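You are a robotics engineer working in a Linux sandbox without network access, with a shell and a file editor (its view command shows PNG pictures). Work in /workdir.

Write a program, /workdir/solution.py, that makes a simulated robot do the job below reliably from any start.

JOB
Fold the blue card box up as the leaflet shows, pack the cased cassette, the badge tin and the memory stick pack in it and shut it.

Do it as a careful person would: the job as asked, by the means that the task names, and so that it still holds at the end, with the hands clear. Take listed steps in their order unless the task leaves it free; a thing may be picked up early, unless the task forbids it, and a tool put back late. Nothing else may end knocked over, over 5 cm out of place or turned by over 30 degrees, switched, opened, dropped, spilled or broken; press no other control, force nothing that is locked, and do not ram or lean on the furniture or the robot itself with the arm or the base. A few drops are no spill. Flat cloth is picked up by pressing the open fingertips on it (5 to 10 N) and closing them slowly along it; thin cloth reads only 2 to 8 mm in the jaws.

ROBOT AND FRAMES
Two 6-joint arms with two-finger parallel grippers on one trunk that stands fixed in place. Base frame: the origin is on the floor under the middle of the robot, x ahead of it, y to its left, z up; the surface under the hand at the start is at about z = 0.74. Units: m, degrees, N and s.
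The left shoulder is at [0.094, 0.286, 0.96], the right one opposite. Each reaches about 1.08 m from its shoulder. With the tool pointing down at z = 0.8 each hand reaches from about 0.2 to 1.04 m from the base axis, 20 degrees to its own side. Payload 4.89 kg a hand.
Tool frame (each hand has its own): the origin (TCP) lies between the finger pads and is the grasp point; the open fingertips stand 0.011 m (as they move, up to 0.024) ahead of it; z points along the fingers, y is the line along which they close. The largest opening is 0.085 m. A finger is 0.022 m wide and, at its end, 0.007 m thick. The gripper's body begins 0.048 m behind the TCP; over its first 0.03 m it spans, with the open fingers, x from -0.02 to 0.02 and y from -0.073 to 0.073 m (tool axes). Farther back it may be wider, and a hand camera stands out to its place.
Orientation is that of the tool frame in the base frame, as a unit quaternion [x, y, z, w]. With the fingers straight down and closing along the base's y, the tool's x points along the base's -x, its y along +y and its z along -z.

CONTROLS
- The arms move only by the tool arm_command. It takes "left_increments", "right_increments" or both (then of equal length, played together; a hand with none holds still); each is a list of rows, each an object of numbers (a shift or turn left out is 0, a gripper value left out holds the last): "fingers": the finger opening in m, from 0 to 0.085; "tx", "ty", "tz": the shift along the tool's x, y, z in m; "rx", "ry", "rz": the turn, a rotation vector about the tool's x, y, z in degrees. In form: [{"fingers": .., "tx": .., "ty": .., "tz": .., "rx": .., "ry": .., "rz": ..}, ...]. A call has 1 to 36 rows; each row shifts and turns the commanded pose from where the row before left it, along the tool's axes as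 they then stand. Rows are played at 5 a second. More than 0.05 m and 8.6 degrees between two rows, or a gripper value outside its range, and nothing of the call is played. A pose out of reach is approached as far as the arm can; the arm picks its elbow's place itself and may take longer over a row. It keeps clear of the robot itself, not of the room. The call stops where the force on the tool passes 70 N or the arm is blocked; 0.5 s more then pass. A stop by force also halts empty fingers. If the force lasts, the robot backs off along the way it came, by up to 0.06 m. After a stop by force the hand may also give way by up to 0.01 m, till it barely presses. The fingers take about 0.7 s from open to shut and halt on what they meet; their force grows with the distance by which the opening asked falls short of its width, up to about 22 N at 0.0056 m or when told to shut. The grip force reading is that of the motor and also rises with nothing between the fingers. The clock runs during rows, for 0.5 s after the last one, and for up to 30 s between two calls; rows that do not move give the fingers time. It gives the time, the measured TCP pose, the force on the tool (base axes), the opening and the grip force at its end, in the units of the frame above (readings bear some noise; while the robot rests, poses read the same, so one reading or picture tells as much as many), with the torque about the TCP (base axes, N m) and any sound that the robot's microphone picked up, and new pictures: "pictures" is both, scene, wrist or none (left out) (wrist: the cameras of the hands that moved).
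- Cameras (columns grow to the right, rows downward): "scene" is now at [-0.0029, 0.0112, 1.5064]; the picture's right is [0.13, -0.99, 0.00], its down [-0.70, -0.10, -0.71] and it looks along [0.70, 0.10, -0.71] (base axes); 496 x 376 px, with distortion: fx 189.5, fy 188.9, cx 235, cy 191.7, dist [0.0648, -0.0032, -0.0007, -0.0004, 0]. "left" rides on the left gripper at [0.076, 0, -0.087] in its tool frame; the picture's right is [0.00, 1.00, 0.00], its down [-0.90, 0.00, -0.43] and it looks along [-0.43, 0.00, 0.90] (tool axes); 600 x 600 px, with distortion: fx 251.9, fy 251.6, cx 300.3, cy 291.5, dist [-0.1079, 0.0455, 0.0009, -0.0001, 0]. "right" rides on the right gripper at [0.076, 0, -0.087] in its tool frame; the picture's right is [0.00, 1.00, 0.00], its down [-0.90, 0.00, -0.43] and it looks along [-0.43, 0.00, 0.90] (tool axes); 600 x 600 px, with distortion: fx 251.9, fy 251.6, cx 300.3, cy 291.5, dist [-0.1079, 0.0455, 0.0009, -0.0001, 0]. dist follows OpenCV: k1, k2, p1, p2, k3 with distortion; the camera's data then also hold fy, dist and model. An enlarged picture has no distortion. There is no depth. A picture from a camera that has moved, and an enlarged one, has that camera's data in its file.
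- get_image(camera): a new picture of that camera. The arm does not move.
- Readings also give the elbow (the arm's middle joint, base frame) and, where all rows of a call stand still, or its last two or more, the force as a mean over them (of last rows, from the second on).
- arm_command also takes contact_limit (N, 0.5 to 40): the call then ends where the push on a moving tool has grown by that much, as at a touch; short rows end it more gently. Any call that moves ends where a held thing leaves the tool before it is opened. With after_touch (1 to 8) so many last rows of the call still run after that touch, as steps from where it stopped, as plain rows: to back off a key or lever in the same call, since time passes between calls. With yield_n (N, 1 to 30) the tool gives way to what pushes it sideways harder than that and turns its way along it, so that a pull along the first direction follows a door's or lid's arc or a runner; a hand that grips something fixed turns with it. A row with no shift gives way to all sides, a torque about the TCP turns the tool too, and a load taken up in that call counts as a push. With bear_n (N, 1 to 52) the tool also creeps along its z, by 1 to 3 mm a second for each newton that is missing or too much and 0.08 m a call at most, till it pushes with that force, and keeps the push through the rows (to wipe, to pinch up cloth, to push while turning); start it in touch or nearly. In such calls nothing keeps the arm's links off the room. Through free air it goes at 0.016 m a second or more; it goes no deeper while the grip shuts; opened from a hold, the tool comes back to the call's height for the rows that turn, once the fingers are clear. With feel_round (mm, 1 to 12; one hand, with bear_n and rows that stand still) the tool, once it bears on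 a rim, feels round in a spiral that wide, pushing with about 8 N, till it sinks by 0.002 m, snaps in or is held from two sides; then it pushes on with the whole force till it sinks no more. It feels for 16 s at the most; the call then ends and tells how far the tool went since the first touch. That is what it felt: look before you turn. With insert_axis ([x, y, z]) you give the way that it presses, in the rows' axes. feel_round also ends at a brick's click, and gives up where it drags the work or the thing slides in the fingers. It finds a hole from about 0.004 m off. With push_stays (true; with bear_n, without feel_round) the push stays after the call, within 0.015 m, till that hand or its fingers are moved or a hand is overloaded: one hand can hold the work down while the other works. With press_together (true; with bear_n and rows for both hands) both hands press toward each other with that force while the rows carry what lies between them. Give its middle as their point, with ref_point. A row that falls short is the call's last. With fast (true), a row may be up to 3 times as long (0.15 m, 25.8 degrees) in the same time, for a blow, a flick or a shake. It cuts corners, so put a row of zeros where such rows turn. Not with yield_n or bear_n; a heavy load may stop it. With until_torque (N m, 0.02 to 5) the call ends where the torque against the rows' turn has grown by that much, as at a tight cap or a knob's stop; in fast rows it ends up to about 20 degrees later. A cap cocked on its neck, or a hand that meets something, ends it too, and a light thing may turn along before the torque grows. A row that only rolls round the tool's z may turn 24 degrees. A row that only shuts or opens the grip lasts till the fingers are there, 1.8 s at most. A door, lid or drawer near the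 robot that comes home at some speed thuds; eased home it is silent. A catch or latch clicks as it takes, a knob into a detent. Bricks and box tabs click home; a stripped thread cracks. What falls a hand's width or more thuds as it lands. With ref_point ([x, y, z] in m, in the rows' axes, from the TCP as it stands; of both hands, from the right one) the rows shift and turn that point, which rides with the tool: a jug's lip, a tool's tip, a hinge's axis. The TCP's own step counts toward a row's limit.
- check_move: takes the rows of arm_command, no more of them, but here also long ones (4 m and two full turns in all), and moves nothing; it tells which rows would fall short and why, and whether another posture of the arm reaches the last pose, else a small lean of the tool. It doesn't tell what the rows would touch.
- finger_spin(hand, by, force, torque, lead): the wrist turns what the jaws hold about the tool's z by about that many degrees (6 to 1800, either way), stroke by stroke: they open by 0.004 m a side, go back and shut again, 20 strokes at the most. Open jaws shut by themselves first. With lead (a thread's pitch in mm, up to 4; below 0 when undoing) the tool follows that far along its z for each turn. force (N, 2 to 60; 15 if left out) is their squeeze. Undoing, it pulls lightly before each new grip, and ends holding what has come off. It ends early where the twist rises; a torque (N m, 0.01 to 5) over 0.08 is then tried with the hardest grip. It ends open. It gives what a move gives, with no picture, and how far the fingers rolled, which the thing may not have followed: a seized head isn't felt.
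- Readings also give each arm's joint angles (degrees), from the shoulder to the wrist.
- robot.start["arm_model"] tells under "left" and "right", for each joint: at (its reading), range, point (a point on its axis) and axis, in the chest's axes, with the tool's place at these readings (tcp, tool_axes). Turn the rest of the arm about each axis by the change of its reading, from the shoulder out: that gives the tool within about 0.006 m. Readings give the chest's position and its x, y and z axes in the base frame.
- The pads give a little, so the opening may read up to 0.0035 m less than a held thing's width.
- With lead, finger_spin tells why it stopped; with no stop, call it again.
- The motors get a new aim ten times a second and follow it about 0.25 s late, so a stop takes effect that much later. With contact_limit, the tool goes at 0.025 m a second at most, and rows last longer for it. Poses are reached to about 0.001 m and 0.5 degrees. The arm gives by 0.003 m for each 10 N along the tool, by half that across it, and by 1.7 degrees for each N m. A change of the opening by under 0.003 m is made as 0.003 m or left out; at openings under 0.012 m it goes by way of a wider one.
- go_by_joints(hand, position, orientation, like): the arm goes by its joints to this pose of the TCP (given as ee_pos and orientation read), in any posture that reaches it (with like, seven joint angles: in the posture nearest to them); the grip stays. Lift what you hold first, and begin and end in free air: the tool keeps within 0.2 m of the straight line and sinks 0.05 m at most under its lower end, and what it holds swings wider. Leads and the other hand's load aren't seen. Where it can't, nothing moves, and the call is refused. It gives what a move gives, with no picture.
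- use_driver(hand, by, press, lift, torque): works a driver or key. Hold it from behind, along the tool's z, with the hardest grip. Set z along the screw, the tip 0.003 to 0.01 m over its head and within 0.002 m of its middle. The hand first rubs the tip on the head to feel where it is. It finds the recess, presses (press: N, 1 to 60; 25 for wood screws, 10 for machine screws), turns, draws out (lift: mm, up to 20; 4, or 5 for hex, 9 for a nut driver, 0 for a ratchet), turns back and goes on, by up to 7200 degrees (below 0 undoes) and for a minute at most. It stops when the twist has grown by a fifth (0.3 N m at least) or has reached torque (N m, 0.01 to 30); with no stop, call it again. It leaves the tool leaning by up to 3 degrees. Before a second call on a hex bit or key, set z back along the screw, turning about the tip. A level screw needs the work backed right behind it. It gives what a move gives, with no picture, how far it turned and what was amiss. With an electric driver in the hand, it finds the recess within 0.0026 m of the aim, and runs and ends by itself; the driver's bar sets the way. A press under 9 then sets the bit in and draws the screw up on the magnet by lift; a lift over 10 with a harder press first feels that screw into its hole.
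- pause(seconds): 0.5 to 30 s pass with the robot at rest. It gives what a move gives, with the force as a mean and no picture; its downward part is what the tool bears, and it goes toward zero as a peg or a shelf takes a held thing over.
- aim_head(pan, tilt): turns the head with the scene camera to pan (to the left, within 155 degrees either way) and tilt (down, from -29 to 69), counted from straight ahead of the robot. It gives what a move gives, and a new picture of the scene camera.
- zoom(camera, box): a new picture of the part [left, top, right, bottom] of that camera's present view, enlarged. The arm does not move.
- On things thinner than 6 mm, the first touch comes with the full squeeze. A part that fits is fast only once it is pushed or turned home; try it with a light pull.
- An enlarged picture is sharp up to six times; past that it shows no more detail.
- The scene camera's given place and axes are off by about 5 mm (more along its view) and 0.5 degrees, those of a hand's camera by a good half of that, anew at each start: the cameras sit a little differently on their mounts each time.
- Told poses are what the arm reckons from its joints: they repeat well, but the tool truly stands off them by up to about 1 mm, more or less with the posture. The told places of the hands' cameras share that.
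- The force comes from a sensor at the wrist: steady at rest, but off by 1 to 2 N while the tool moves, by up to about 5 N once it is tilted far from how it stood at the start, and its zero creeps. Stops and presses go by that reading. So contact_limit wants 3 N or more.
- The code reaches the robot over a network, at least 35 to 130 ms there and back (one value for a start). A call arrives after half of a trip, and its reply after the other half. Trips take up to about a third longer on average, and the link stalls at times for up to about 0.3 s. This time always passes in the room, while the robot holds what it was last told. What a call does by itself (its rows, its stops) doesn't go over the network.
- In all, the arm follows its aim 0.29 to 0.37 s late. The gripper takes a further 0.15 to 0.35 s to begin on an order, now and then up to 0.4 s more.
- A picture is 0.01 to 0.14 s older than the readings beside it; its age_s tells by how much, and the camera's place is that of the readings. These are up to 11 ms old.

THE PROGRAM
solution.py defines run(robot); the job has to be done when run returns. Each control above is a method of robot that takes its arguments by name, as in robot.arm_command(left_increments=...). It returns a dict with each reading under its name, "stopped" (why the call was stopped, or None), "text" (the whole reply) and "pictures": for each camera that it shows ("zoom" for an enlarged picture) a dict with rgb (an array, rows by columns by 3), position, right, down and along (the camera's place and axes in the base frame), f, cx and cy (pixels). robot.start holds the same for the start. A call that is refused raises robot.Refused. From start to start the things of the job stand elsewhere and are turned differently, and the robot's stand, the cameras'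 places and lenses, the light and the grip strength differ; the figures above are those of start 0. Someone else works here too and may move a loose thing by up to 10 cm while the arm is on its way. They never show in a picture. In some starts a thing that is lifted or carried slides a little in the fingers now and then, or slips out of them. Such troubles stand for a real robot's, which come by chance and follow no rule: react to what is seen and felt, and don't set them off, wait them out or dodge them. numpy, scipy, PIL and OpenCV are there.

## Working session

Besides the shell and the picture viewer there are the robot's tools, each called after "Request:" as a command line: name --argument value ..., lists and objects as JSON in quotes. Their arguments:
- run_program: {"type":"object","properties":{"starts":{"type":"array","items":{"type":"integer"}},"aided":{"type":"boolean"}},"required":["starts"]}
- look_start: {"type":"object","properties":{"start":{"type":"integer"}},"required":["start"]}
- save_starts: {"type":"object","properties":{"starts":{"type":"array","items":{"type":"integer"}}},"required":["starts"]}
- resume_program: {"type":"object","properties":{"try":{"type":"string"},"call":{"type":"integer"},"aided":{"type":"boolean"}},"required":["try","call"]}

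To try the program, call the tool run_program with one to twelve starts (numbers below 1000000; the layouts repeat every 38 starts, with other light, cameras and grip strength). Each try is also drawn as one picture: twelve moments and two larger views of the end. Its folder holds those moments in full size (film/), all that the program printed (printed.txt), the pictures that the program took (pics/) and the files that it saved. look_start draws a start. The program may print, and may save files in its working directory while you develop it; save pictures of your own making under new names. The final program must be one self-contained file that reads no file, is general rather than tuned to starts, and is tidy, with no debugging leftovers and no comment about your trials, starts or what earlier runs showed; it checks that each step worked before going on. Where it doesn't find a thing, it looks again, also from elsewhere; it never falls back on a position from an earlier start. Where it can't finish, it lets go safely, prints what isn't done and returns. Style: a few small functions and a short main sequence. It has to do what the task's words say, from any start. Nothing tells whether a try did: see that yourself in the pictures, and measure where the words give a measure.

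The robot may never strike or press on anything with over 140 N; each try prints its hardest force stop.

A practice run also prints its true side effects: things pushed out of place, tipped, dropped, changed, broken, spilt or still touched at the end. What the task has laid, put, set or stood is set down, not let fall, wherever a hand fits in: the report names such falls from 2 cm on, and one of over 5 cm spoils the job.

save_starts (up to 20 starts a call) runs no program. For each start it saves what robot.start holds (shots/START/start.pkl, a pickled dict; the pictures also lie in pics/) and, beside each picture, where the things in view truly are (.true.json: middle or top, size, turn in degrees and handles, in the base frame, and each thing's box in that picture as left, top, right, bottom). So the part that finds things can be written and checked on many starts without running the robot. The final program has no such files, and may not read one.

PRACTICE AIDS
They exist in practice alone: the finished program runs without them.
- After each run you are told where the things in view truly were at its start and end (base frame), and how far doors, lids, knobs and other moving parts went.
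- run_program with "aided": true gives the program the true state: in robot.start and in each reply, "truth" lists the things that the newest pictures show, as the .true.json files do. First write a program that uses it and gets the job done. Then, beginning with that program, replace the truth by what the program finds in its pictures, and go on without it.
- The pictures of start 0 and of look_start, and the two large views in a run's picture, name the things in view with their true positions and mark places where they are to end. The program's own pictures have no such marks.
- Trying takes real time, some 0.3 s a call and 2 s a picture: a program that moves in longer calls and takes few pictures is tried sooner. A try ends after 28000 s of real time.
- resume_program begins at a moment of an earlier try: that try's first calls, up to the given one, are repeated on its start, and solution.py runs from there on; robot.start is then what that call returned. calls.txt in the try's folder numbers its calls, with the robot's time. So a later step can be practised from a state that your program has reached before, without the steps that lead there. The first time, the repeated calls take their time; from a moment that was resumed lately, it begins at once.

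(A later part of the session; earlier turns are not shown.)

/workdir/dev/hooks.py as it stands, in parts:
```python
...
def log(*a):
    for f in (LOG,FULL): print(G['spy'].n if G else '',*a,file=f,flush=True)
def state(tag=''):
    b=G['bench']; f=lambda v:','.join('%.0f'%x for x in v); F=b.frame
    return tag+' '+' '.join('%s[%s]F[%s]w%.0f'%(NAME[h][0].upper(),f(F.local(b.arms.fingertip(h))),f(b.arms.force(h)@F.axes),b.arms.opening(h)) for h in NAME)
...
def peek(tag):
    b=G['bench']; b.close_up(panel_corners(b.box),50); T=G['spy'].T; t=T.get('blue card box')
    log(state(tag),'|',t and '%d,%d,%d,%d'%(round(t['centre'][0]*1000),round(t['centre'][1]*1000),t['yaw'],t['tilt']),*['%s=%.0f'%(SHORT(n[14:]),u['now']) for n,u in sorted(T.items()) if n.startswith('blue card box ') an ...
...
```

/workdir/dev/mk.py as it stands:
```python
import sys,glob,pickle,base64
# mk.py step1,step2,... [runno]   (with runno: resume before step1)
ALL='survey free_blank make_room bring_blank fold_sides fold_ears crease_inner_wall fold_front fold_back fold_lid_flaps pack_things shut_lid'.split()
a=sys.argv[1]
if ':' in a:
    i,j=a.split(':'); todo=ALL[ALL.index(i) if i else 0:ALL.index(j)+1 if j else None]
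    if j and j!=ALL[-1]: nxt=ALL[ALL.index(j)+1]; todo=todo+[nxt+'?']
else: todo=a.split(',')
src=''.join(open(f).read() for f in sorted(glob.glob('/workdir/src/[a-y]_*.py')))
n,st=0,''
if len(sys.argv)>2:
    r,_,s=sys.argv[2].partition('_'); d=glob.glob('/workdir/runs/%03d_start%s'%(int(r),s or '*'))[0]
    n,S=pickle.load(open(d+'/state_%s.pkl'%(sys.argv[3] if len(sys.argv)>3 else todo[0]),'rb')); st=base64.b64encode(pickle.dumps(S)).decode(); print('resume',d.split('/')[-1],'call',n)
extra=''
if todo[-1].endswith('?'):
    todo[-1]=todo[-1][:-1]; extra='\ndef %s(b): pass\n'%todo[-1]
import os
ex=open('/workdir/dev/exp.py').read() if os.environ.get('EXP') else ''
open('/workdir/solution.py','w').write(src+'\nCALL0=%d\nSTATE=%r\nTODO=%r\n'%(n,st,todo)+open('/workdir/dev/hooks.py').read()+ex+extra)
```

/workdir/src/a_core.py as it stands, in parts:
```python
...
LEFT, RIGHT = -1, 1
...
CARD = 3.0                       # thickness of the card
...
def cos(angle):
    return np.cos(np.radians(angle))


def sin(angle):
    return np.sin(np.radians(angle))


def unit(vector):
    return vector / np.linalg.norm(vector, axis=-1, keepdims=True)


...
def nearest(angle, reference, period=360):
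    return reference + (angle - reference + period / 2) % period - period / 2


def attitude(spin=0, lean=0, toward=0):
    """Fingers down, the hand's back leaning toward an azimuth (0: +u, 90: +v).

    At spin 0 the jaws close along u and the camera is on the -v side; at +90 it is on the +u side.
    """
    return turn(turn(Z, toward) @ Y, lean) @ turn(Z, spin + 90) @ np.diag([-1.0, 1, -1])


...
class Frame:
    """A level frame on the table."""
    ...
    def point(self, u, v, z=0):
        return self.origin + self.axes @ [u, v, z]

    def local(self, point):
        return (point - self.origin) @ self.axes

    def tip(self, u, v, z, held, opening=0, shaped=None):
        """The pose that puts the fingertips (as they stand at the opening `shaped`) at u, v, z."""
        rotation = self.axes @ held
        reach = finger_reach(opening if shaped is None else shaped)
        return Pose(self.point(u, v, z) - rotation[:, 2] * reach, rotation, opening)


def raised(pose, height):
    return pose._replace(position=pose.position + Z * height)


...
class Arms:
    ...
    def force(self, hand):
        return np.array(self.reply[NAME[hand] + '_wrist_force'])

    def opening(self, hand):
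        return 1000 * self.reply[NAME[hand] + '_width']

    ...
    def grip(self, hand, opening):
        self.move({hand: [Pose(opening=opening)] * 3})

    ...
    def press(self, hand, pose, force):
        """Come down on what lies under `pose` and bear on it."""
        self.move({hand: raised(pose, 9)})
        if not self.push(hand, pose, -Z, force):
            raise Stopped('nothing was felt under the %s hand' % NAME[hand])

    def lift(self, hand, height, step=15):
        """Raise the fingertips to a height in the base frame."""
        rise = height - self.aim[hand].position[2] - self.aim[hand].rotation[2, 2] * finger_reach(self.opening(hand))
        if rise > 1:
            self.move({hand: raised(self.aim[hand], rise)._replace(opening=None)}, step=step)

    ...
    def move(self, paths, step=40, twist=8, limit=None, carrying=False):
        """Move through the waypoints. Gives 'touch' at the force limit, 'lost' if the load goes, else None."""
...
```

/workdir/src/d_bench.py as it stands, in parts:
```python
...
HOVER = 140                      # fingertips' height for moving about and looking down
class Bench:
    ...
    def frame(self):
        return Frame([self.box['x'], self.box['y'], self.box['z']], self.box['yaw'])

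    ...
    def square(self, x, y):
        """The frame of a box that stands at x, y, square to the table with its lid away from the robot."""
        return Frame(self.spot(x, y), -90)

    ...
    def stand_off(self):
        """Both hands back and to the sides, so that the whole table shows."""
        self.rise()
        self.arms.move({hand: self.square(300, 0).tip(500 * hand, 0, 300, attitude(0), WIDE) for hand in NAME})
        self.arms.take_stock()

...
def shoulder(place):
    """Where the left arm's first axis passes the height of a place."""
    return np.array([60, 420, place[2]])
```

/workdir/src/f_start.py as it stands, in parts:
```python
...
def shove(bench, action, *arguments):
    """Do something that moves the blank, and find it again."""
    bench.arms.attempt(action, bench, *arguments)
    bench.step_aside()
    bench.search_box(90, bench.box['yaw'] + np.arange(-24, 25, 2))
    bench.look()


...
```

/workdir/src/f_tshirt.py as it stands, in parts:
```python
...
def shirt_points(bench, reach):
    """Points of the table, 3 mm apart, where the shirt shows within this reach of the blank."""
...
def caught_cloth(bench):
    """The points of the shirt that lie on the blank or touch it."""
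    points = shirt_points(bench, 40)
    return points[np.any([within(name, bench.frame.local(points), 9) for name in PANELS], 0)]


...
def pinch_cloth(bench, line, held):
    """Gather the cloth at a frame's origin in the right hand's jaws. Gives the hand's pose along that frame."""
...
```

```bash
cd /workdir; cat src/c_vision.py src/d_bench.py src/e_things.py
```

```text
# ------------------------------------------------------------------ pictures

BROWN = np.float32([0.26, -0.42])                # about the table's log red/green and log blue/green


class View:
    """A picture, its camera, and the correction for the way that camera sits on its mount.

    Its tint tells how much redder and how much bluer each pixel is than the brown table.
    """

    def __init__(self, picture, camera, mounts):
        self.picture, self.camera, self.mounts = picture, camera, mounts
        self.rgb = cv2.GaussianBlur(picture['rgb'].astype(np.float32), (0, 0), 0.7)
        self.axes = np.array([picture['right'], picture['down'], picture['along']])
        self.eye = 1000 * np.array(picture['position']) + mounts[camera][:3] @ self.axes
        red, green, blue = np.moveaxis(self.rgb + 6, -1, 0)
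        self.tint = np.dstack([np.log(red / green), np.log(blue / green)])
        pixels = self.project(np.mgrid[520:950:6, -600:700:6, 740:741].reshape(3, 1, -1).T)
        samples = sample(np.dstack([self.tint, red]), pixels)
        brown = (np.linalg.norm(samples[..., :2] - BROWN, axis=2) < 0.25) & (np.abs(samples[..., 2] - 145) < 105)
        if camera != 'scene':
            brown &= pixels[..., 1] < picture['cy']              # the gripper fills the lower half
        self.tint -= np.median(samples[brown, :2], 0) if brown.sum() > 30 else BROWN

    def project(self, points, mount=None):
        mount = self.mounts[self.camera] if mount is None else mount
        picture = self.picture
        seen = ((points - 1000 * np.array(picture['position'])) @ self.axes.T - mount[:3]) @ turn(mount[3:], 0.1)
        x, y = np.moveaxis(seen[..., :2] / np.maximum(seen[..., 2:], 1), -1, 0)
        if picture.get('dist') is not None:
            k1, k2, p1, p2, k3 = picture['dist']
            r = x * x + y * y
            gain = 1 + r * (k1 + r * (k2 + r * k3))
            x, y = (x * gain + 2 * p1 * x * y + p2 * (r + 2 * x * x),
                    y * gain + 2 * p2 * x * y + p1 * (r + 2 * y * y))
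        return np.stack([picture['f'] * x + picture['cx'], picture.get('fy', picture['f']) * y + picture['cy']], -1)

    def top_view(self, image, xs, ys, z):
        """An image of this view, resampled on a level grid (rows: x, columns: y)."""
        return sample(image, self.project(np.stack(np.broadcast_arrays(xs[:, None], ys, z), -1)))

    def blue(self):
        redder, bluer = np.moveaxis(self.tint, -1, 0)
        return ramp(bluer - redder, 0.55, 0.75) * ramp(bluer, 0.25, 0.35) * ramp(self.rgb[..., 0], 245, 225)

    def teal(self):
        redder, bluer = np.moveaxis(self.tint, -1, 0)
        return ramp(-redder, 0.35, 0.5) * ramp(bluer, 0.3, 0.2)

    def off_table(self):
        """The tint against the table close by, which changes with the light on it."""
        def blur(image):
            small = cv2.resize(image, None, fx=0.2, fy=0.2, interpolation=cv2.INTER_AREA)
            return cv2.resize(cv2.GaussianBlur(small, (0, 0), 5), image.shape[1::-1]).reshape(image.shape)

        table_tint = np.zeros(2, np.float32)
        for _ in range(2):
            table = np.float32(np.linalg.norm(self.tint - table_tint, axis=2) < 0.13)
            table = cv2.erode(table, np.ones((3, 3)))[..., None]
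            table_tint = (blur(self.tint * table) + 0.03 * table_tint) / (blur(table) + 0.03)
        return np.moveaxis(self.tint - table_tint, -1, 0)


def sample(image, pixels):
    pixels = np.clip(pixels, -10, 5000).astype(np.float32)
    return cv2.remap(image.astype(np.float32), pixels[..., 0], pixels[..., 1], cv2.INTER_LINEAR)


def ramp(value, low, high):
    return np.clip((value - low) / (high - low), 0, 1)


def match(view, evidence, solids, around, reach, yaws, cell):
    """Slide the silhouette of convex solids over the table; gives the best score, place and yaw.

    `evidence` has two layers: what should fill the silhouette, and what should not lie round it.
    """
    def shadow(solid):
        rays = around + solid - view.eye
        return ((view.eye + rays * ((around[2] - view.eye[2]) / rays[:, 2:]) - around) / cell)[:, 1::-1]

    shadows = {yaw: [shadow(solid @ turn(Z, yaw).T) for solid in solids] for yaw in yaws}
    border, span = int(np.ceil(8 / cell)), int(reach / cell)
    half = int(max(np.abs(points).max() for parts in shadows.values() for points in parts)) + border + 2
    steps = cell * np.arange(-half - span, half + span + 1)
    top = view.top_view(evidence, around[0] + steps, around[1] + steps, around[2])
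    best = -np.inf, around, 0
    for yaw, parts in shadows.items():
        stamp = np.zeros((2 * half + 1, 2 * half + 1), np.uint8)
        for points in parts:
            cv2.fillConvexPoly(stamp, cv2.convexHull(np.int32(16 * (points + half))), 1, shift=4)
        ring = cv2.dilate(stamp, cv2.getStructuringElement(cv2.MORPH_ELLIPSE, (2 * border + 1,) * 2)) - stamp
        kernel = np.dstack([stamp / stamp.sum(), -(ring / ring.sum())]).astype(np.float32)
        scores = cv2.matchTemplate(top, kernel, cv2.TM_CCORR)
        _, score, _, (column, row) = cv2.minMaxLoc(scores)
        if score > best[0]:
            best = score, around + cell * np.array([row - span, column - span, 0]), yaw
    return best


def border_points(placed, chosen, faces):
    """Where the chosen border samples lie, on the inner (+1) or the outer (-1) face of the card."""
    points = BORDER[chosen] + faces[:, None] * Z * CARD / 2
    for name, (rotation, shift) in placed.items():
        own = OWNER[chosen] == name
        points[own] = points[own] @ rotation.T + shift
    return points


def find_edges(view, box, reach):
    """Pair the model's visible blue borders with borders in the picture, up to `reach` pixels off.

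    Gives the samples' indices, their faces, their normals in the picture, the pixels found and
    how far off these are (inf: none found).
    """
    placed = placements(box)
    rotations = np.array([placed[name][0] for name in OWNER])
    out, up = np.einsum('nij,nj->ni', rotations, BORDER_NORMAL), rotations[:, :, 2]
    sight = unit(view.eye - border_points(placed, slice(None), np.zeros(len(OWNER))))
    facing = (sight * up).sum(1)
    points = border_points(placed, slice(None), np.sign(facing))
    pixels = view.project(points)
    along = unit(view.project(points + np.cross(out, up)) - pixels)
    normals = along[:, ::-1] * [1, -1]
    normals *= np.sign(((view.project(points + out) - pixels) * normals).sum(1))[:, None]
    shows_cut = IS_CUT & ((sight * out).sum(1) > 0.45)
    chosen = np.flatnonzero(
        (np.abs(facing) > 0.12) & (first_hit(placed, view.eye, points - out) < 2)
        & (shows_cut & (first_hit(placed, view.eye, points + 1.5 * out) < 1)
           | np.isinf(first_hit(placed, view.eye, points + 3.5 * out)))
        & (np.abs(pixels / view.rgb.shape[1::-1] - 0.5) < 0.49).all(1))
    if not len(chosen):
        return chosen, facing[chosen], normals[chosen], pixels[chosen], facing[chosen]
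    pixels, normals, along = pixels[chosen], normals[chosen], along[chosen]
    offsets = np.arange(-reach - 1.5, reach + 1.6, 0.25)
    line = pixels[:, None] + offsets[:, None] * normals[:, None]
    layers = np.dstack([view.rgb[..., 2] - view.rgb[..., 0], view.blue()])
    profile = np.mean([sample(layers, line + k * along[:, None]) for k in (-2, -1, 0, 1, 2)], 0)
    drop = (profile[:, 3:-9, 0] - profile[:, 9:-3, 0]) * (profile[:, :-12, 1] > 0.5) * (profile[:, 12:, 1] < 0.6)
    best = np.argmax(drop / (1 + (offsets[6:-6] / (2 * reach)) ** 2), 1)
    off = offsets[6:-6][best]
    found = (drop.max(1) > 6) & (np.abs(off) < reach)
    return chosen, np.sign(facing[chosen]), normals, pixels + off[:, None] * normals, np.where(found, off, np.inf)


def agreement(view, box, panels=PANELS):
    """Of these panels' borders that should show: how many do, and how many there are."""
    chosen, _, _, _, off = find_edges(view, box, 3)
    off = off[np.isin(OWNER[chosen], list(panels))]
    return np.exp(-(off / 1.5) ** 2).sum(), len(off)


def best_angle(view, box, name):
    """The angle of a crease at which the panels that it carries agree best with the picture."""
    def score(angle):
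        shown, due = agreement(view, {**box, name: angle}, carried_by(name))
        return shown - 0.4 * due - abs(angle - box[name]) / 20

    return max(np.arange(-15.0, 126, 1.5), key=score)


def fit(views, box, spread, reaches=(8, 4, 3, 3)):
    """Refine the box's values (and cameras' mounts) named in `spread`, which tells how far off each may be."""
    values = {**box, **views[0].mounts}
    prior = np.hstack([values[key] for key in spread])
    scale = np.hstack([np.broadcast_to(spread[key], np.shape(values[key])) for key in spread])
    ends = np.cumsum([np.size(values[key]) for key in spread])

    def unpack(vector):
        return {**values, **{key: part if len(part) > 1 else part[0]
                             for key, part in zip(spread, np.split(vector, ends))}}

    def misfit(vector):
        trial = unpack(vector)
        placed = placements(trial)
        return np.hstack([((view.project(border_points(placed, chosen, faces), trial[view.camera]) - pixels)
                           * normals).sum(1) for view, (chosen, faces, normals, pixels) in zip(views, pairs)]
                         + [(vector - prior) / scale])

    vector = prior
    for reach in reaches:
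        pairs = [[part[np.isfinite(edges[-1])] for part in edges[:-1]]
                 for edges in (find_edges(view, values, reach) for view in views)]
        vector = least_squares(misfit, vector, loss='cauchy', f_scale=reach / 4, x_scale=scale, max_nfev=8).x
        values = unpack(vector)
        views[0].mounts.update({camera: values[camera] for camera in views[0].mounts})
    return {key: values[key] for key in box}


# The things to pack, each with the ways it may lie: length, width (between the jaws) and height.
CASSETTE, TIN, PACK = 'cased cassette', 'badge tin', 'memory stick pack'
STANCES = {CASSETTE: [(109, 17, 70), (109, 70, 17)], TIN: [(51, 51, 18)], PACK: [(78, 34, 17), (78, 17, 34)]}
Thing = namedtuple('Thing', 'score name size place yaw')


def thing_evidence(view, name):
    """Where a thing's colours show: the cassette red, the tin grey, the pack yellow, and all white in glare."""
    redder, bluer = view.off_table()
    other = 1 - np.maximum(view.blue(), ramp(-redder, 0.4, 0.5))
    foreign = ramp(np.hypot(redder, bluer), 0.08, 0.16) * other
    pale = ramp(bluer, 0.06, 0.14) * other
    if name == CASSETTE:
        own = np.maximum(ramp(redder, 0.12, 0.28), pale * ramp(view.rgb[..., 0], 130, 170))
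    elif name == TIN:
        own = pale * ramp(-redder, 0.04, 0.1)
    else:
        own = np.max([ramp(-redder, 0.04, 0.1) * ramp(-0.5 * redder - bluer, 0, 0.06),
                      ramp(-redder - bluer, 0.15, 0.3), foreign * ramp(view.rgb[..., 1], 225, 240)], 0) * other
    return np.dstack([own, np.maximum(1.2 * own, 0.4 * foreign)])


def thing_solid(name, size):
    """What shows in a thing's colours: only the top of the tin, whose side mirrors the table."""
    length, width, height = size
    if name == TIN:
        return np.array([(length / 2 * cos(a), width / 2 * sin(a), height) for a in range(0, 360, 15)])
    return np.array([(u * length / 2, v * width / 2, z) for u in (-1, 1) for v in (-1, 1)
                     for z in (0, height)])


def find_thing(view, name, places, reach, fine):
    """The best match of a thing near each of these places, the best of them first."""
    evidence, found = thing_evidence(view, name), []
    for size in STANCES[name]:
        solids = [thing_solid(name, size)]
        for place in places:
            score, place, yaw = match(view, evidence, solids, place, reach, [0] if name == TIN else range(0, 180, 10), 3)
            for span in (6, 2, 1) if fine else ():
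                yaws = [0] if name == TIN else yaw + np.arange(-span, span + 1)
                score, place, yaw = match(view, evidence, solids, place, 6 + span, yaws, 0.75)
            found.append(Thing(score, name, size, place, nearest(yaw, -10, 180)))
    return sorted(found, key=lambda thing: -thing.score)


# ------------------------------------------------------------------ what is known, and looking

PLACE = {'x': 10, 'y': 10, 'yaw': 5}
HOVER = 140                      # fingertips' height for moving about and looking down


class Bench:
    """The robot, and what it has found out about the table, the box and the things to pack."""

    def __init__(self, robot):
        self.robot, self.arms = robot, Arms(robot)
        self.mounts = {'scene': np.zeros(6), 'left': np.zeros(6)}
        self.box = {'x': 650.0, 'y': -50.0, 'z': 740.0, 'yaw': -90.0, **dict.fromkeys(PANELS, 0.0)}
        self.scene = self.edge = self.right_limit = self.back_limit = None
        self.last_seen = {}
        self.slack = {**PLACE, 'scene': (1, 1, 12, 1, 1, 1)}     # what a measurement may change, and how far

    @property
    def frame(self):
        return Frame([self.box['x'], self.box['y'], self.box['z']], self.box['yaw'])

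    @property
    def work_x(self):
        """Where the base's middle is while sides and ears are folded."""
        return min(self.edge + 135, self.back_limit - 320)

    @property
    def work_y(self):
        return max(-115, self.right_limit + 190)

    def spot(self, x, y):
        return np.array([x, y, self.box['z']])

    def square(self, x, y):
        """The frame of a box that stands at x, y, square to the table with its lid away from the robot."""
        return Frame(self.spot(x, y), -90)

    def aim_head(self, pan, tilt):
        self.scene = View(self.robot.aim_head(pan=pan, tilt=tilt)['pictures']['scene'], 'scene', self.mounts)

    def close_up(self, points, margin):
        """An enlarged picture of the scene camera that holds these points."""
        size = np.array(self.scene.rgb.shape[1::-1])
        pixels = self.scene.project(np.vstack([np.vstack(points) + margin * way for way in (X, -X, Y, -Y)]))
        span = size * np.clip((np.ptp(pixels, axis=0) / size).max(), 0.125, 1)
        corner = np.clip((pixels.min(0) + pixels.max(0) - span) / 2, 0, size - span)
        reply = self.robot.zoom(camera='scene', box=[int(round(c)) for c in (*corner, *(corner + span))])
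        return View(reply['pictures']['zoom'], 'scene', self.mounts)

    def overview(self):
        return self.close_up([self.spot(self.edge or 450, -450), self.spot(self.edge or 450, 650),
                              self.spot(1000, 0)], 30)

    def hand_view(self):
        return View(self.robot.get_image(camera='left')['pictures']['left'], 'left', self.mounts)

    def rise(self):
        for hand in NAME:
            self.arms.lift(hand, self.box['z'] + HOVER - 20, 25)

    def stand_off(self):
        """Both hands back and to the sides, so that the whole table shows."""
        self.rise()
        self.arms.move({hand: self.square(300, 0).tip(500 * hand, 0, 300, attitude(0), WIDE) for hand in NAME})
        self.arms.take_stock()

    def step_aside(self):
        """Both hands up and either side of the box."""
        self.rise()
        ys = np.vstack(panel_corners(self.box))[:, 1]
        self.arms.move({hand: self.square(max(self.box['x'], 520), y).tip(130 * hand, 0, 170, attitude(90 * hand))
                        for hand, y in ((LEFT, ys.max()), (RIGHT, ys.min()))})
        self.arms.take_stock()

    def search_box(self, reach, yaws):
        """Find the box anew by its blue silhouette."""
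        view = self.overview()
        solids = panel_corners({**self.box, 'x': 0, 'y': 0, 'z': 0, 'yaw': 0})
        place = self.frame.origin
        for span in (reach, 30):
            _, place, yaw = match(view, np.dstack([view.blue()] * 2), solids, place, span, yaws, 4)
        self.box.update(x=place[0], y=place[1], yaw=nearest(float(yaw), -150))

    def measure(self, creases, reaches):
        view = self.close_up(panel_corners(self.box), 25)
        box = fit([view], self.box, self.slack, reaches)
        for name in creases:
            box[name] = best_angle(view, box, name)
        box = fit([view], box, {**self.slack, **dict.fromkeys(creases, 5)}, (4, 3, 3))
        shown, due = agreement(view, box)
        if shown > 0.45 * due:
            self.box = box
        return shown > 0.45 * due

    def look(self, *creases):
        """Measure where the box is, and these creases. If it does not show there, look for it again."""
        self.step_aside()
        if self.measure(creases, (12, 6, 4)):
            return
        for pan, tilt in ((5, 50), (-8, 44), (5, 50)):
            self.stand_off()
            self.aim_head(pan, tilt)
            self.search_box(350, range(0, 360, 3))
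            if self.measure(creases, (16, 10, 6, 4)):
                return
        raise Trouble('the box is not to be seen in the shape that it should have')

    def calibrate(self):
        """Tie the cameras to the arms: the hand looks at the flat blank from three sides."""
        for _ in range(3):
            self.look()
            self.arms.move({RIGHT: self.square(450, -550).tip(0, 0, 200, attitude(90))})
            views, before = [self.close_up(panel_corners(self.box), 25)], dict(self.mounts)
            for spin in (-90, 0, 90):
                self.arms.move({LEFT: self.square(self.box['x'], self.box['y']).tip(0, 0, 130, attitude(spin), WIDE)})
                views.append(self.hand_view())
            self.arms.move({LEFT: self.square(self.box['x'], self.box['y']).tip(-150, 0, 150, attitude(0))})
            box = fit(views, self.box, {**PLACE, 'scene': 5, 'left': 3}, (16, 10, 6, 4, 3, 3))
            if all(shown > 0.45 * due for shown, due in (agreement(view, box) for view in views)):
                self.box, self.slack = box, PLACE
                return
            self.mounts.update(before)
        raise Trouble('the cameras do not agree on where the blank lies')

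    def find_edge(self):
        """The table's front edge: the upper of the two steps in colour that its face makes."""
        view = self.close_up([self.spot(x, self.box['y'] + y) for x in (350, 620) for y in (-330, 330)], 0)
        xs, ys = np.arange(350.0, 620), self.box['y'] + np.arange(-330.0, 330, 3)
        top = np.log(view.top_view(view.rgb, xs, ys, self.box['z']) + 6)
        steps = np.linalg.norm(np.median(top[4:] - top[:-4], 1), axis=1)
        peaks = [i for i in range(3, len(steps) - 3) if steps[i] == steps[i - 3:i + 4].max() > 0.4 * steps.max()]
        if steps.max() < 0.15 or not peaks:
            raise Trouble("the table's edge is not to be seen")
        self.edge = xs[max(i for i in peaks if i < steps.argmax() + 25) + 2]

    def clutter(self, dark=0):
        """Points of the table, 5 mm apart, where something other than the blank shows, or where it is this dark."""
        view = self.overview()
        xs, ys = self.edge + np.arange(10.0, 500, 5), np.arange(-600.0, 750, 5)
        foreign = (np.hypot(*view.off_table()) > 0.14) & (cv2.dilate(view.blue(), np.ones((5, 5))) < 0.9)
        foreign, light = (view.top_view(image, xs, ys, self.box['z']) for image in (foreign, view.rgb[..., 0]))
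        taken = np.uint8((foreign > 0.5) | (light < dark * np.median(light)))
        rows, columns = np.nonzero(cv2.morphologyEx(taken, cv2.MORPH_OPEN, np.ones((3, 3))))
        return np.column_stack([xs[rows], ys[columns]])

    def find_limits(self):
        """The y at which the free table ends to the right of the blank, and the x at which it ends at the back."""
        xs, ys = self.clutter().T
        near = xs < self.edge + 380
        self.right_limit = ys[near & (ys < self.frame.point(0, MIDDLE)[1] - 100)].max(initial=-600)
        self.back_limit = xs[(xs > self.edge + 405) & (np.abs(ys - self.work_y + 40) < 90)].min(initial=1100)

    def hover(self, place, height=HOVER):
        """The left hand over a place, or as near to that as it reaches, with its camera looking at it."""
        place = place - unit(place - shoulder(place)) * max(0, np.linalg.norm(place - shoulder(place)) - 850)
        self.arms.lift(LEFT, self.box['z'] + height - 20, 25)
        self.arms.move({LEFT: Frame(place, -90).tip(0, 0, height, attitude(0), WIDE)})

    def seen_from_above(self, name, place, reach=30):
        self.hover(place)
        thing = find_thing(self.hand_view(), name, [place], reach, True)[0]
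        if thing.score < (0.69 if thing.size[1] > 60 else 0.6):     # any broad red thing half fits a flat cassette
            return None
        self.last_seen[name] = thing.place
        return thing

    def locate(self, name):
        """Find a thing with the scene camera and confirm it with the hand's; the hand stays above it."""
        expected = self.last_seen.get(name, self.frame.origin)
        tiles = [self.spot(self.edge + x, y) for x in (60, 210, 360) for y in range(-300, 700, 150)]
        for _ in range(2):
            self.stand_off()
            found = find_thing(self.overview(), name, tiles, 85, False)
            found.sort(key=lambda thing: np.linalg.norm(thing.place - expected) / 2500 - thing.score)
            tried = []
            for guess in found:
                if len(tried) < 3 and guess.score > 0.2 and all(np.linalg.norm(guess.place - p) > 40 for p in tried):
                    tried.append(guess.place)
                    thing = self.seen_from_above(name, guess.place) or self.seen_from_above(name, guess.place, 110)
                    if thing:
                        return thing
        for place in sorted(tiles, key=lambda place: np.linalg.norm(place - expected))[:12]:
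            thing = self.seen_from_above(name, place, 85)
            if thing:
                return thing
        raise Trouble('the %s is not to be seen' % name)


def shoulder(place):
    """Where the left arm's first axis passes the height of a place."""
    return np.array([60, 420, place[2]])


# ------------------------------------------------------------------ carrying the loose things

LOW = 30                         # things are carried this high over the table


def holding(thing):
    """Gives the function that tells the hand's pose for the thing's underside at a place and yaw,
    rolled to its left."""
    away = thing.place - shoulder(thing.place)
    lean = np.clip((np.linalg.norm(away) - 850) / 4, 0, 20) * (unit(away) @ turn(Z, thing.yaw) @ X)
    height = max(thing.size[2] - 16, 4) + FINGER * abs(sin(lean))

    def pose(place, yaw, lift=0, opening=None, roll=0):
        position, rotation, _ = Frame(0 * Z, yaw).tip(0, 0, height, attitude(-90, lean, 180), 0, thing.size[1])
        rolled = turn(turn(Z, yaw) @ X, -roll)
        return Pose(place + rolled @ position + Z * (lift + thing.size[1] / 2 * sin(roll)), rolled @ rotation, opening)
    return pose


def is_held(arms, thing):
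    return abs(arms.opening(LEFT) - thing.size[1] + 1) < 4


def draw_out(bench, thing):
    """Draw a thing that the fingers cannot get round into the open, with the fingertips on its top."""
    bench.stand_off()
    points = np.vstack([bench.clutter(0.45), border_points(placements(bench.box), slice(None), 0 * IS_CUT)[:, :2]])
    offsets = (points - thing.place[:2] - [thing.size[2] / 2, 0]) @ turn(Z, thing.yaw)[:2, :2]
    others = points[(np.abs(offsets) > np.array(thing.size[:2]) / 2 + 12).any(1)]
    spots = [thing.place + 40 * turn(Z, angle) @ X for angle in range(0, 360, 15)]
    spot = min((spot for spot in spots if spot[0] > min(bench.edge + 60, thing.place[0])),
               key=lambda spot: np.exp(-((others - spot[:2]) ** 2).sum(1) / 60 ** 2).sum())
    top = Frame(thing.place, thing.yaw).tip(0, 0, thing.size[2], attitude(-90), 8)
    bench.arms.move({LEFT: raised(top, 100)})
    bench.arms.press(LEFT, top, 10)
    bench.arms.move({LEFT: Pose(bench.arms.aim[LEFT].position + spot - thing.place)}, step=10, limit=20)


def pick_up(bench, thing):
    """Take a thing across its width and lift it a little. Gives False, with an empty hand, if that fails."""
    arms, pose = bench.arms, holding(thing)
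    opening = min(thing.size[1] + 18, WIDE)
    arms.move({LEFT: pose(thing.place, thing.yaw, 90 - thing.size[2] / 2, opening)})
    if arms.move({LEFT: pose(thing.place, thing.yaw)}, step=5, limit=7):
        again = bench.seen_from_above(thing.name, thing.place)
        if again and np.linalg.norm(again.place - thing.place) < 6:
            draw_out(bench, again)
        return False
    arms.grip(LEFT, 0)
    if is_held(arms, thing):
        lost = arms.move({LEFT: pose(thing.place, thing.yaw, LOW)}, step=10, carrying=True)
        if not lost and is_held(arms, thing):
            return True
        arms.move({LEFT: pose(thing.place, thing.yaw)}, step=3, limit=5)
    arms.grip(LEFT, opening)
    return False


def carry(bench, name, path):
    """Move the held thing along a path; False if it leaves the fingers."""
    arms, width = bench.arms, bench.arms.opening(LEFT)
    if arms.move({LEFT: path}, step=25, twist=6, carrying=True) or arms.opening(LEFT) < width - 5:
        bench.last_seen[name] = bench.spot(*arms.fingertip(LEFT)[:2])
        return False
    return True


def set_down(bench, thing, pose):
    """Lower the held thing until it stands on something, and let go."""
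    bench.arms.move({LEFT: raised(pose, 16)}, step=5, limit=5)
    bench.arms.move({LEFT: raised(pose, -4)}, step=1.5, limit=4)
    bench.arms.grip(LEFT, thing.size[1] + 10)
    bench.last_seen[thing.name] = bench.spot(*pose.position[:2])
    bench.rise()


def free_spot(bench, clutter, least_y, wanted_y):
    """A place along the table's front edge with room for a thing and the fingers."""
    spots = [np.array([bench.edge + x, y]) for x in (70, 80, 90) for y in np.arange(least_y, 700, 10)]
    spots = [spot for spot in spots if np.linalg.norm((clutter - spot) / [70, 60], axis=1).min(initial=9) > 1]
    if not spots:
        raise Trouble('there is no room to put a thing aside')
    return bench.spot(*min(spots, key=lambda spot: abs(spot[1] - wanted_y) + spot[0] / 10))


def put_aside(bench, thing, spot):
    """Carry a thing to a spot by the table's front edge: low, unless the cassette stands in the way."""
    pose, corner = holding(thing), bench.spot(spot[0], thing.place[1])
    way = np.vstack([np.linspace(thing.place, corner), np.linspace(corner, spot)])
    barred = thing.name != CASSETTE and np.linalg.norm((way - bench.last_seen[CASSETTE]) / [100, 55, 1], axis=1).min() < 1
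    height = 80 if barred else LOW
    if pick_up(bench, thing) and carry(bench, thing.name, [
            pose(thing.place, thing.yaw, height), pose(corner, 0, height), pose(spot, 0, height)]):
        set_down(bench, thing, pose(spot, 0))
```

```bash
cd /workdir; python3 - <<'E'
import cv2,numpy as np
rows=[]
for s in (10,51,47,48):
    im=cv2.imread(f'runs/098_start{s}/cards.png'); n=im.shape[1]//240
    tiles=[im[:,i*240:(i+1)*240] for i in range(n)]
    idx=np.linspace(0,n-1,7).round().astype(int)
    rows.append(np.hstack([tiles[i] for i in idx])); print(s,n,idx)
cv2.imwrite('/tmp/c.png',np.vstack(rows))
E
ls runs/098_start85 runs/098_start85/film | head -50
```

```text
10 16 [ 0  2  5  8 10 12 15]
51 16 [ 0  2  5  8 10 12 15]
47 16 [ 0  2  5  8 10 12 15]
48 11 [ 0  2  3  5  7  8 10]
runs/098_start85:
calls.txt
cards.png
film
film.png
full.txt
log.txt
m152.pkl
m156.pkl
m191.pkl
m195.pkl
m199.pkl
m203.pkl
map_c0.png
map_c1.png
map_c2.png
map_c3.png
map_c4.png
pics
printed.txt
solution.py
state_free_blank.pkl

runs/098_start85/film:
00_0s.png
01_24s.png
02_49s.png
03_77s.png
04_102s.png
05_132s.png
06_165s.png
07_215s.png
08_270s.png
09_324s.png
10_387s.png
11_402s.png
```

View /tmp/c.png

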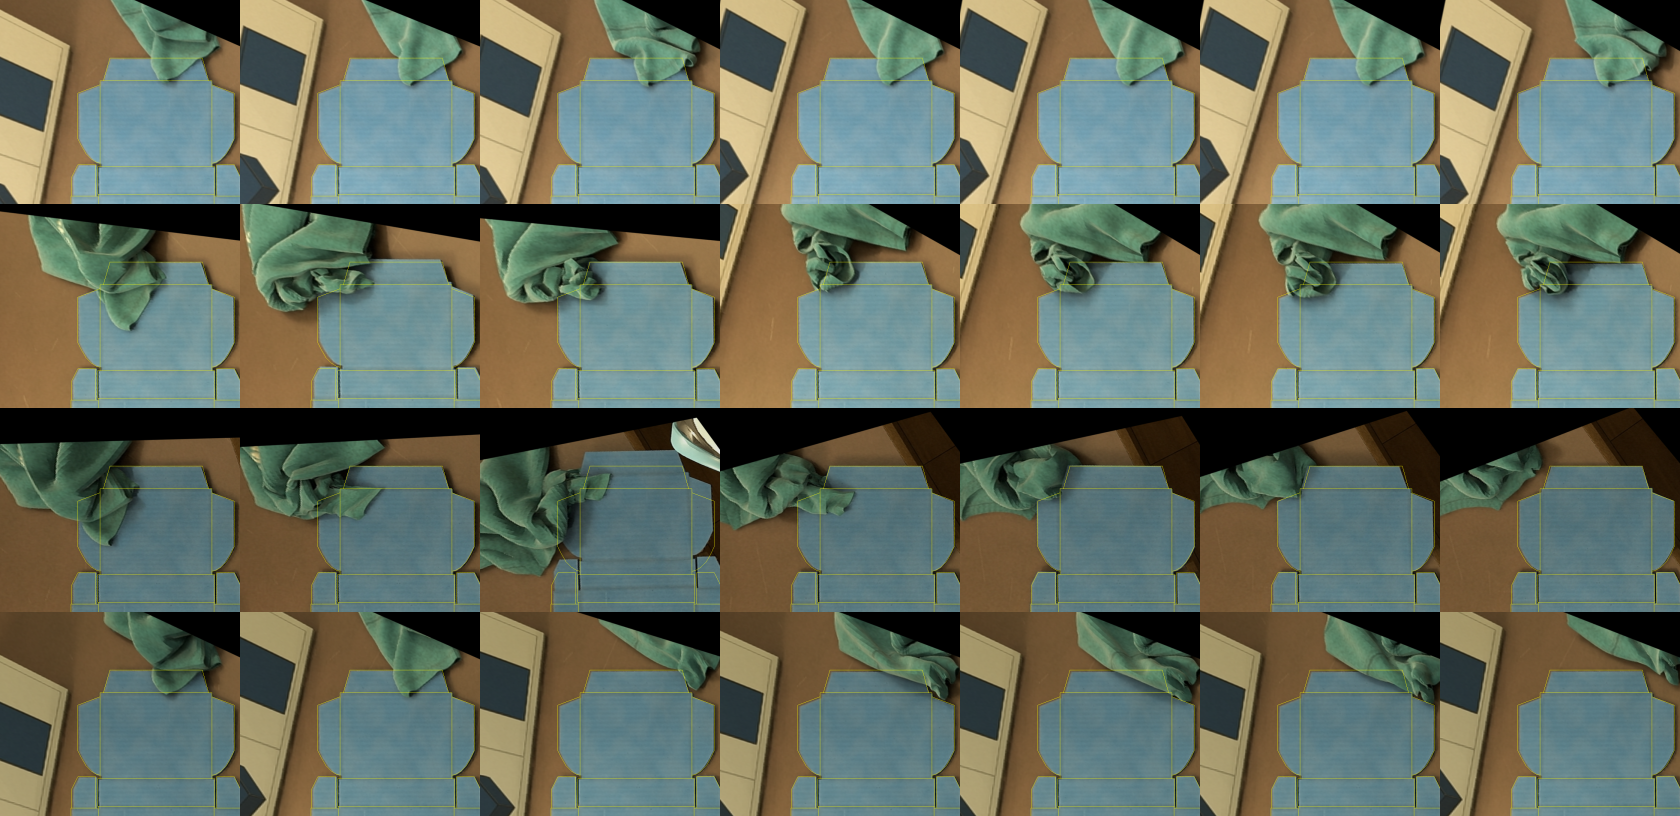

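```bash
cd /workdir; cat dev/hooks.py; echo ------; cat dev/exp_shirt.py | head -60; echo -----; cat src/g_fold.py | head -75
```

```text
# ---- dev only
import sys, pickle, base64, time, functools
np.set_printoptions(precision=1, suppress=True, linewidth=200)
SHORT=lambda n:''.join(w[0] for w in n.split()) if ' ' in n else n
class Spy:
    def __init__(s,robot): s.r=robot; s.start=robot.start; s.Refused=robot.Refused; s.n=CALL0; s.T={}; s.t=0
    def __getattr__(s,k):
        def call(**kw):
            r=getattr(s.r,k)(**kw); s.n+=1; s.t=r.get('time_s',s.t)
            if 'truth' in r and r.get('pictures'): s.T={t['name']:t for t in r['truth']}
            if r.get('stopped') and 'as much as was asked' not in r['stopped']: log('  STOP',r['stopped'][:90])
            for l in r['text'].split('\n'):
                if l.startswith('heard'): log('  ',l)
                elif k=='arm_command' and not r.get('stopped') and l.strip() and not l.startswith(('left_','right_','time_s','chest','head pan','stops so','left joints','right joints','stopped','truth')): log('  NOTE',l[:200])
            return r
        return call
LOG=open('log.txt','w'); FULL=open('full.txt','w'); G={}
def log(*a):
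    for f in (LOG,FULL): print(G['spy'].n if G else '',*a,file=f,flush=True)
def state(tag=''):
    b=G['bench']; f=lambda v:','.join('%.0f'%x for x in v); F=b.frame
    return tag+' '+' '.join('%s[%s]F[%s]w%.0f'%(NAME[h][0].upper(),f(F.local(b.arms.fingertip(h))),f(b.arms.force(h)@F.axes),b.arms.opening(h)) for h in NAME)
def truth_line(b):
    T=G['spy'].T; t=T.get('blue card box'); x=b.box
    s='%.1f,%.1f,%.1f'%(x['x'],x['y'],x['yaw'])
    if t: s+=' T(%d,%d,%d,%d)'%(round(t['centre'][0]*1000),round(t['centre'][1]*1000),t['yaw'],t['tilt'])
    for n in PANELS:
        u=T.get('blue card box '+n.replace('wing','lid wing').replace('flap','lid flap')); tv=u['now'] if u else None
        if n in G.get('cr',()) or (tv is not None and abs(tv-x[n])>4): s+=' %s=%.0f'%(SHORT(n),x[n])+('/%.0f'%tv if tv is not None else '')
    return s
def peek(tag):
    b=G['bench']; b.close_up(panel_corners(b.box),50); T=G['spy'].T; t=T.get('blue card box')
    log(state(tag),'|',t and '%d,%d,%d,%d'%(round(t['centre'][0]*1000),round(t['centre'][1]*1000),t['yaw'],t['tilt']),*['%s=%.0f'%(SHORT(n[14:]),u['now']) for n,u in sorted(T.items()) if n.startswith('blue card box ') and 'now' in u and (not G.get('show') or SHORT(n[14:]) in G['show'])])
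def wrap(owner,name,after):
    fn=owner[name] if isinstance(owner,dict) else getattr(owner,name)
    @functools.wraps(fn)
    def w(*a,**k):
        r=fn(*a,**k); after(r,*a,**k); return r
    owner.__setitem__(name,w) if isinstance(owner,dict) else setattr(owner,name,w)
def _ag(r,*a,**k): G['ag']=r
wrap(globals(),'agreement',_ag)
_meas=Bench.measure; _cu=Bench.close_up
def _cu2(b,*a): G['view']=_cu(b,*a); return G['view']
Bench.close_up=_cu2
def _meas2(b,cr,reaches):
    before=dict(b.box); r=_meas(b,cr,reaches)
    if cr or not r: pickle.dump((G['view'].picture,dict(b.mounts),before,cr,reaches,G['spy'].T),open('m%03d.pkl'%G['spy'].n,'wb'))
    return r
Bench.measure=_meas2
def _m(r,b,cr,*a): G['cr']=cr; log('look' if r else 'LOOK FAILED','%.2f'%(G['ag'][0]/max(G['ag'][1],1)),truth_line(b))
wrap(Bench,'measure',_m)
wrap(Bench,'calibrate',lambda r,b:log('calibrated',truth_line(b),b.mounts['scene'],b.mounts['left'],'z %.1f'%b.box['z']))
wrap(Bench,'find_edge',lambda r,b:log('edge',b.edge))
def _s(r,b,name,place,*a):
    t=G['spy'].T.get(name); log('above',name[:5],r and '%.2f %s %s %.0f'%(r.score,r.size,r.place[:2],r.yaw),'T',t and (np.array(t['centre'])*1000,t['yaw'],t['tilt']),'' if r else place)
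wrap(Bench,'seen_from_above',_s)
wrap(Arms,'move',lambda r,a,*x,**k:print(G['spy'].n,state(sys._getframe(2).f_code.co_name+':%d'%sys._getframe(2).f_lineno),r or '',file=FULL,flush=True))
wrap(globals(),'pick_up',lambda r,b,t,*a:log('pick',r,'w%.1f'%b.arms.opening(LEFT)))
def run(robot):
    import traceback
    G['spy']=spy=Spy(robot); G['bench']=b=Bench(spy)
    steps=[globals()[n] for n in TODO]
    if STATE:
        S=pickle.loads(base64.b64decode(STATE)); pic=S.pop('pic'); b.arms.aim=S.pop('aim'); b.arms.aim={h:Pose(*p) for h,p in b.arms.aim.items()}; b.slack=PLACE; b.__dict__.update(S); b.scene=View({**pic,'rgb':np.zeros((376,496,3),np.uint8)},'scene',b.mounts)
    for st in steps:
        log('==',st.__name__,'t=%.0f'%spy.t)
        if b.scene: pickle.dump((spy.n,{**{k:v for k,v in b.__dict__.items() if k not in('robot','arms','scene')},'pic':{k:v for k,v in b.scene.picture.items() if k!='rgb'},'aim':{h:tuple(p) for h,p in b.arms.aim.items()}}),open('state_%s.pkl'%st.__name__,'wb'))
        try: st(b)
        except Exception as e:
            log('FAILED',traceback.format_exc()[-700:]); print('FAILED in',st.__name__,repr(e)); return
    log('done t=%.0f'%spy.t)
def stop(b): pass
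wrap(Bench,'find_limits',lambda r,b:log('limits',b.right_limit,b.back_limit,b.back_limit-b.edge))
------
def shirt(b):
    b.close_up([b.spot(550,-750),b.spot(900,-250)],10); t=G['spy'].T.get('teal t-shirt'); x=G['spy'].T.get('blue card box')
    log('shirt',t and (np.array(t['centre'])*1000,np.array(t['own_corners']+[t['neck']])[:,:2].ravel()*1000),x and (x['centre'],x['yaw']))
def free_blank(bench):
    arms=bench.arms
    bench.look(); bench.stand_off()
    points = np.array([bench.spot(x, y) for x, y in bench.clutter()])
    covered = points[np.any([within(name, bench.frame.local(points)) for name in PANELS], 0)]
    tip=covered[covered[:,1]>covered[:,1].max()-25].mean(0); log(len(covered),tip)
    corner = Frame(tip, -90)
    held=attitude(90,10,0)
    pinch = corner.tip(8, 0, CARD + 1, held, 70, 0)
    hold=Frame(bench.frame.point(0,70),-90).tip(0,0,CARD+FINGER*sin(20),attitude(-90,20,180),WIDE)
    arms.move({RIGHT: [raised(pinch, 120), raised(pinch, 45)],LEFT:raised(hold,60)})
    arms.press(LEFT,hold,35)
    arms.move({RIGHT: raised(pinch,-3)}, step=5)
    arms.grip(RIGHT, 0); log(state('pinched')); shirt(bench)
    for u in range(20,161,20):
        r=arms.move({RIGHT: corner.tip(u, 0, min(6+u/3,30), held)}, step=3)
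        log(state('pull%d'%u))
        if np.linalg.norm(arms.force(RIGHT))>40: break
        if u%40==0: shirt(bench)
    arms.lift(LEFT,800)
    drag(bench,Y*150,0); log(state('dragged')); shirt(bench)
    arms.move({RIGHT: [corner.tip(0,0,30,held),corner.tip(0,0,12,held)]},step=8); arms.grip(RIGHT,WIDE); bench.rise(); shirt(bench)
-----


# ------------------------------------------------------------------ folding the tray

def pinch_side(bench, z, lean):
    """Take the right side wall between the right hand's fingers; False if it is not there."""
    arms, tilt = bench.arms, bench.box['base']
    arms.move({RIGHT: [wall_pose(bench.frame, tilt, 110, lean, 40), wall_pose(bench.frame, tilt, z, lean, 40)]})
    arms.grip(RIGHT, 0)
    if not 1 < arms.opening(RIGHT) < 8:
        arms.grip(RIGHT, 40)
        return False
    return True


def wall_pose(frame, tilt, z, lean, opening=None):
    """The right hand astride the right side wall, z above the tray's floor, with the tray tilted."""
    back, up = -10 - 76.5, z - CARD / 2
    return frame.tip(97, 76.5 + back * cos(tilt) + up * sin(tilt), CARD / 2 - back * sin(tilt) + up * cos(tilt),
                     attitude(0, lean - tilt, 270), opening, 0)


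def slide(bench, x):
    """Bring the base's middle to x, with the box square to the table, by its right side wall."""
    goal = bench.square(x, bench.work_y)
    for _ in range(4):
        if np.linalg.norm((bench.frame.origin - goal.origin) / [2, 6, 1]) < 1 and abs(bench.box['yaw'] + 90) < 1:
            return
        if pinch_side(bench, 14, 0):
            bench.arms.move({RIGHT: wall_pose(goal, 0, 14, 0)}, step=15, twist=5)
            bench.arms.grip(RIGHT, 40)
            bench.box.update(x=x, y=bench.work_y, yaw=-90.0)
        bench.look()
    raise Trouble('the box could not be slid into place')


def bend(bench, name, goal, over, wait, stroke, also=()):
    """Repeat a folding stroke, each time farther, until the crease rests at its goal."""
    for _ in range(4):
        bench.arms.attempt(stroke, over, wait)
        bench.box[name] = goal + 2.0
        bench.look(name, *also)
        if bench.box[name] >= goal:
            return
        if bench.box[name] > goal / 2:
            over, wait = min(over + (goal + 2 - bench.box[name]) / 0.6, max(over, 170)), wait + 3
    if bench.box[name] < goal - 10:
        raise Trouble('the %s springs back to %.0f degrees' % (name, bench.box[name]))


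def raise_panel(bench, name, worker, length, radius, holder_lean=20, force=24):
    """The stroke for a panel that lies flat on the table: one hand holds the card down behind its crease,
    the other lifts the free edge by friction, gets under it and bends it over."""
    arms, holder = bench.arms, -worker
    outline, away = PANELS[name][1], -NORMALS[name][0]

    def stroke(over, wait):
        middle = outline[:2].mean(0) if 'wing' not in name else [outline[0, 0], 207, 0]
        crease = Frame(bench.frame.point(*middle[:2]), bench.box['yaw'] + azimuth(away))
        hold = crease.tip(-128, 0, CARD + FINGER * sin(holder_lean), attitude(-90, holder_lean, 180), WIDE)

        def upright(u, z):
            return crease.tip(u + FINGER, 0, z, attitude(90))

        def leaning(u, z):
            return crease.tip(u + 10.6, 0, z - 2.8, attitude(90, 15, 0))

        def on_face(angle, at, below=0):
            return leaning(at * cos(angle) + 1.5 * sin(angle) - below * sin(15),
                           1.5 + at * sin(angle) - 1.5 * cos(angle) - below * cos(15))

        arms.move({worker: upright(length + 11, 90), holder: raised(hold, 85)})
        arms.press(holder, hold, 38)
        if bench.box[name] < 15:
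            arms.move({worker: upright(length + 11, 6)})
```

```bash
cd /workdir; cp dev/exp.py dev/exp_wiggle.py; head -12 dev/exp_wiggle.py | sed -n 1,10p > dev/exp.py; cat >> dev/exp.py <<'E'
CM=[]
G['show']=('lf','l','bw','llw','rlw')
def free_blank(bench):
    arms=bench.arms
    bench.stand_off()
    caught = caught_cloth(bench)
    home = shirt_points(bench, 400).mean(0)
    away = unit(caught.mean(0) - home)
    for rnd in range(2):
        for _ in range(4):
            loc=bench.frame.local(caught); on=loc[np.abs(loc[:,1]-265.5)<9]
            side=np.sign(on[:,0].mean()); start=(on[:,0]*side).min()
            hu=side*max(start-45,-60)
            hold=bench.frame.point(hu,297); d=np.linalg.norm(hold-shoulder(hold)); log('origin',bench.frame.origin,bench.box['yaw'],'start',start*side,'hu',hu,'reach',d)
            if d<985: break
            shove(bench,drag,away*min(max((d-975)*1.3,40),110),0); bench.stand_off(); caught=caught_cloth(bench)
        F=bench.frame
        line=Frame(F.point(side*start,265.5),F.yaw+(0 if side>0 else 180))
        held=attitude(nearest(0, -45 - line.yaw, 180), 8, 0)
        jaws = pinch_cloth(bench, Frame(line.point(20, 0), line.yaw), held)
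        log(state('pinched'))
        hp=bench.square(*hold[:2]).tip(8.4*cos(20), 8.4*sin(20), CARD + 5, attitude(-90, 35, 200))
        arms.move({LEFT: raised(hp, 90)}); arms.press(LEFT, hp, 25); peek('held')
        for z in range(16,120,8):
            p=jaws(0,z); arms.move({RIGHT:p._replace(position=p.position+F.axes@Y*min(z/4,14))},step=3); peek('up%d'%z)
            f=np.linalg.norm(arms.force(RIGHT))
            if f>38 or arms.opening(RIGHT)<0.8: break
        p=jaws(0,12); arms.move({RIGHT:p._replace(position=p.position+F.axes@Y*50)},step=5); peek('down')
        arms.grip(RIGHT,60); arms.lift(RIGHT, bench.box['z'] + HOVER); arms.move({LEFT: raised(hp, 8)}, step=3); log(state('up'))
        shove(bench,lambda b:None); bench.stand_off(); caught=caught_cloth(bench)
        loc=bench.frame.local(caught)
        if not (np.abs(loc[:,1]-265.5)<9).any(): break
E
EXP=1 python3 dev/mk.py survey,free_blank; grep -n "calibrated" runs/098_start{10,47,51}/log.txt
```

```text
runs/098_start10/log.txt:4:20 calibrated 643.7,-154.3,-171.1 T(644,-154,-171,0) [ 6.6 -2.  -1.6  1.1 -5.4  0.2] [-1.   0.6 -2.4  2.9  1.5  4.4] z 740.0
runs/098_start47/log.txt:4:20 calibrated 645.2,-172.2,-198.4 T(646,-172,162,0) [-1.1 -0.5 -0.7  0.   2.5  2.1] [-2.3  1.6 -4.6  0.1  1.  -2.2] z 739.6
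runs/098_start51/log.txt:4:20 calibrated 710.8,-218.4,-191.8 T(710,-218,168,0) [ 2.5 -2.2 -4.   3.5  1.5  2.8] [ 1.2 -2.  -7.5  1.6  0.7 -0.3] z 739.9
```

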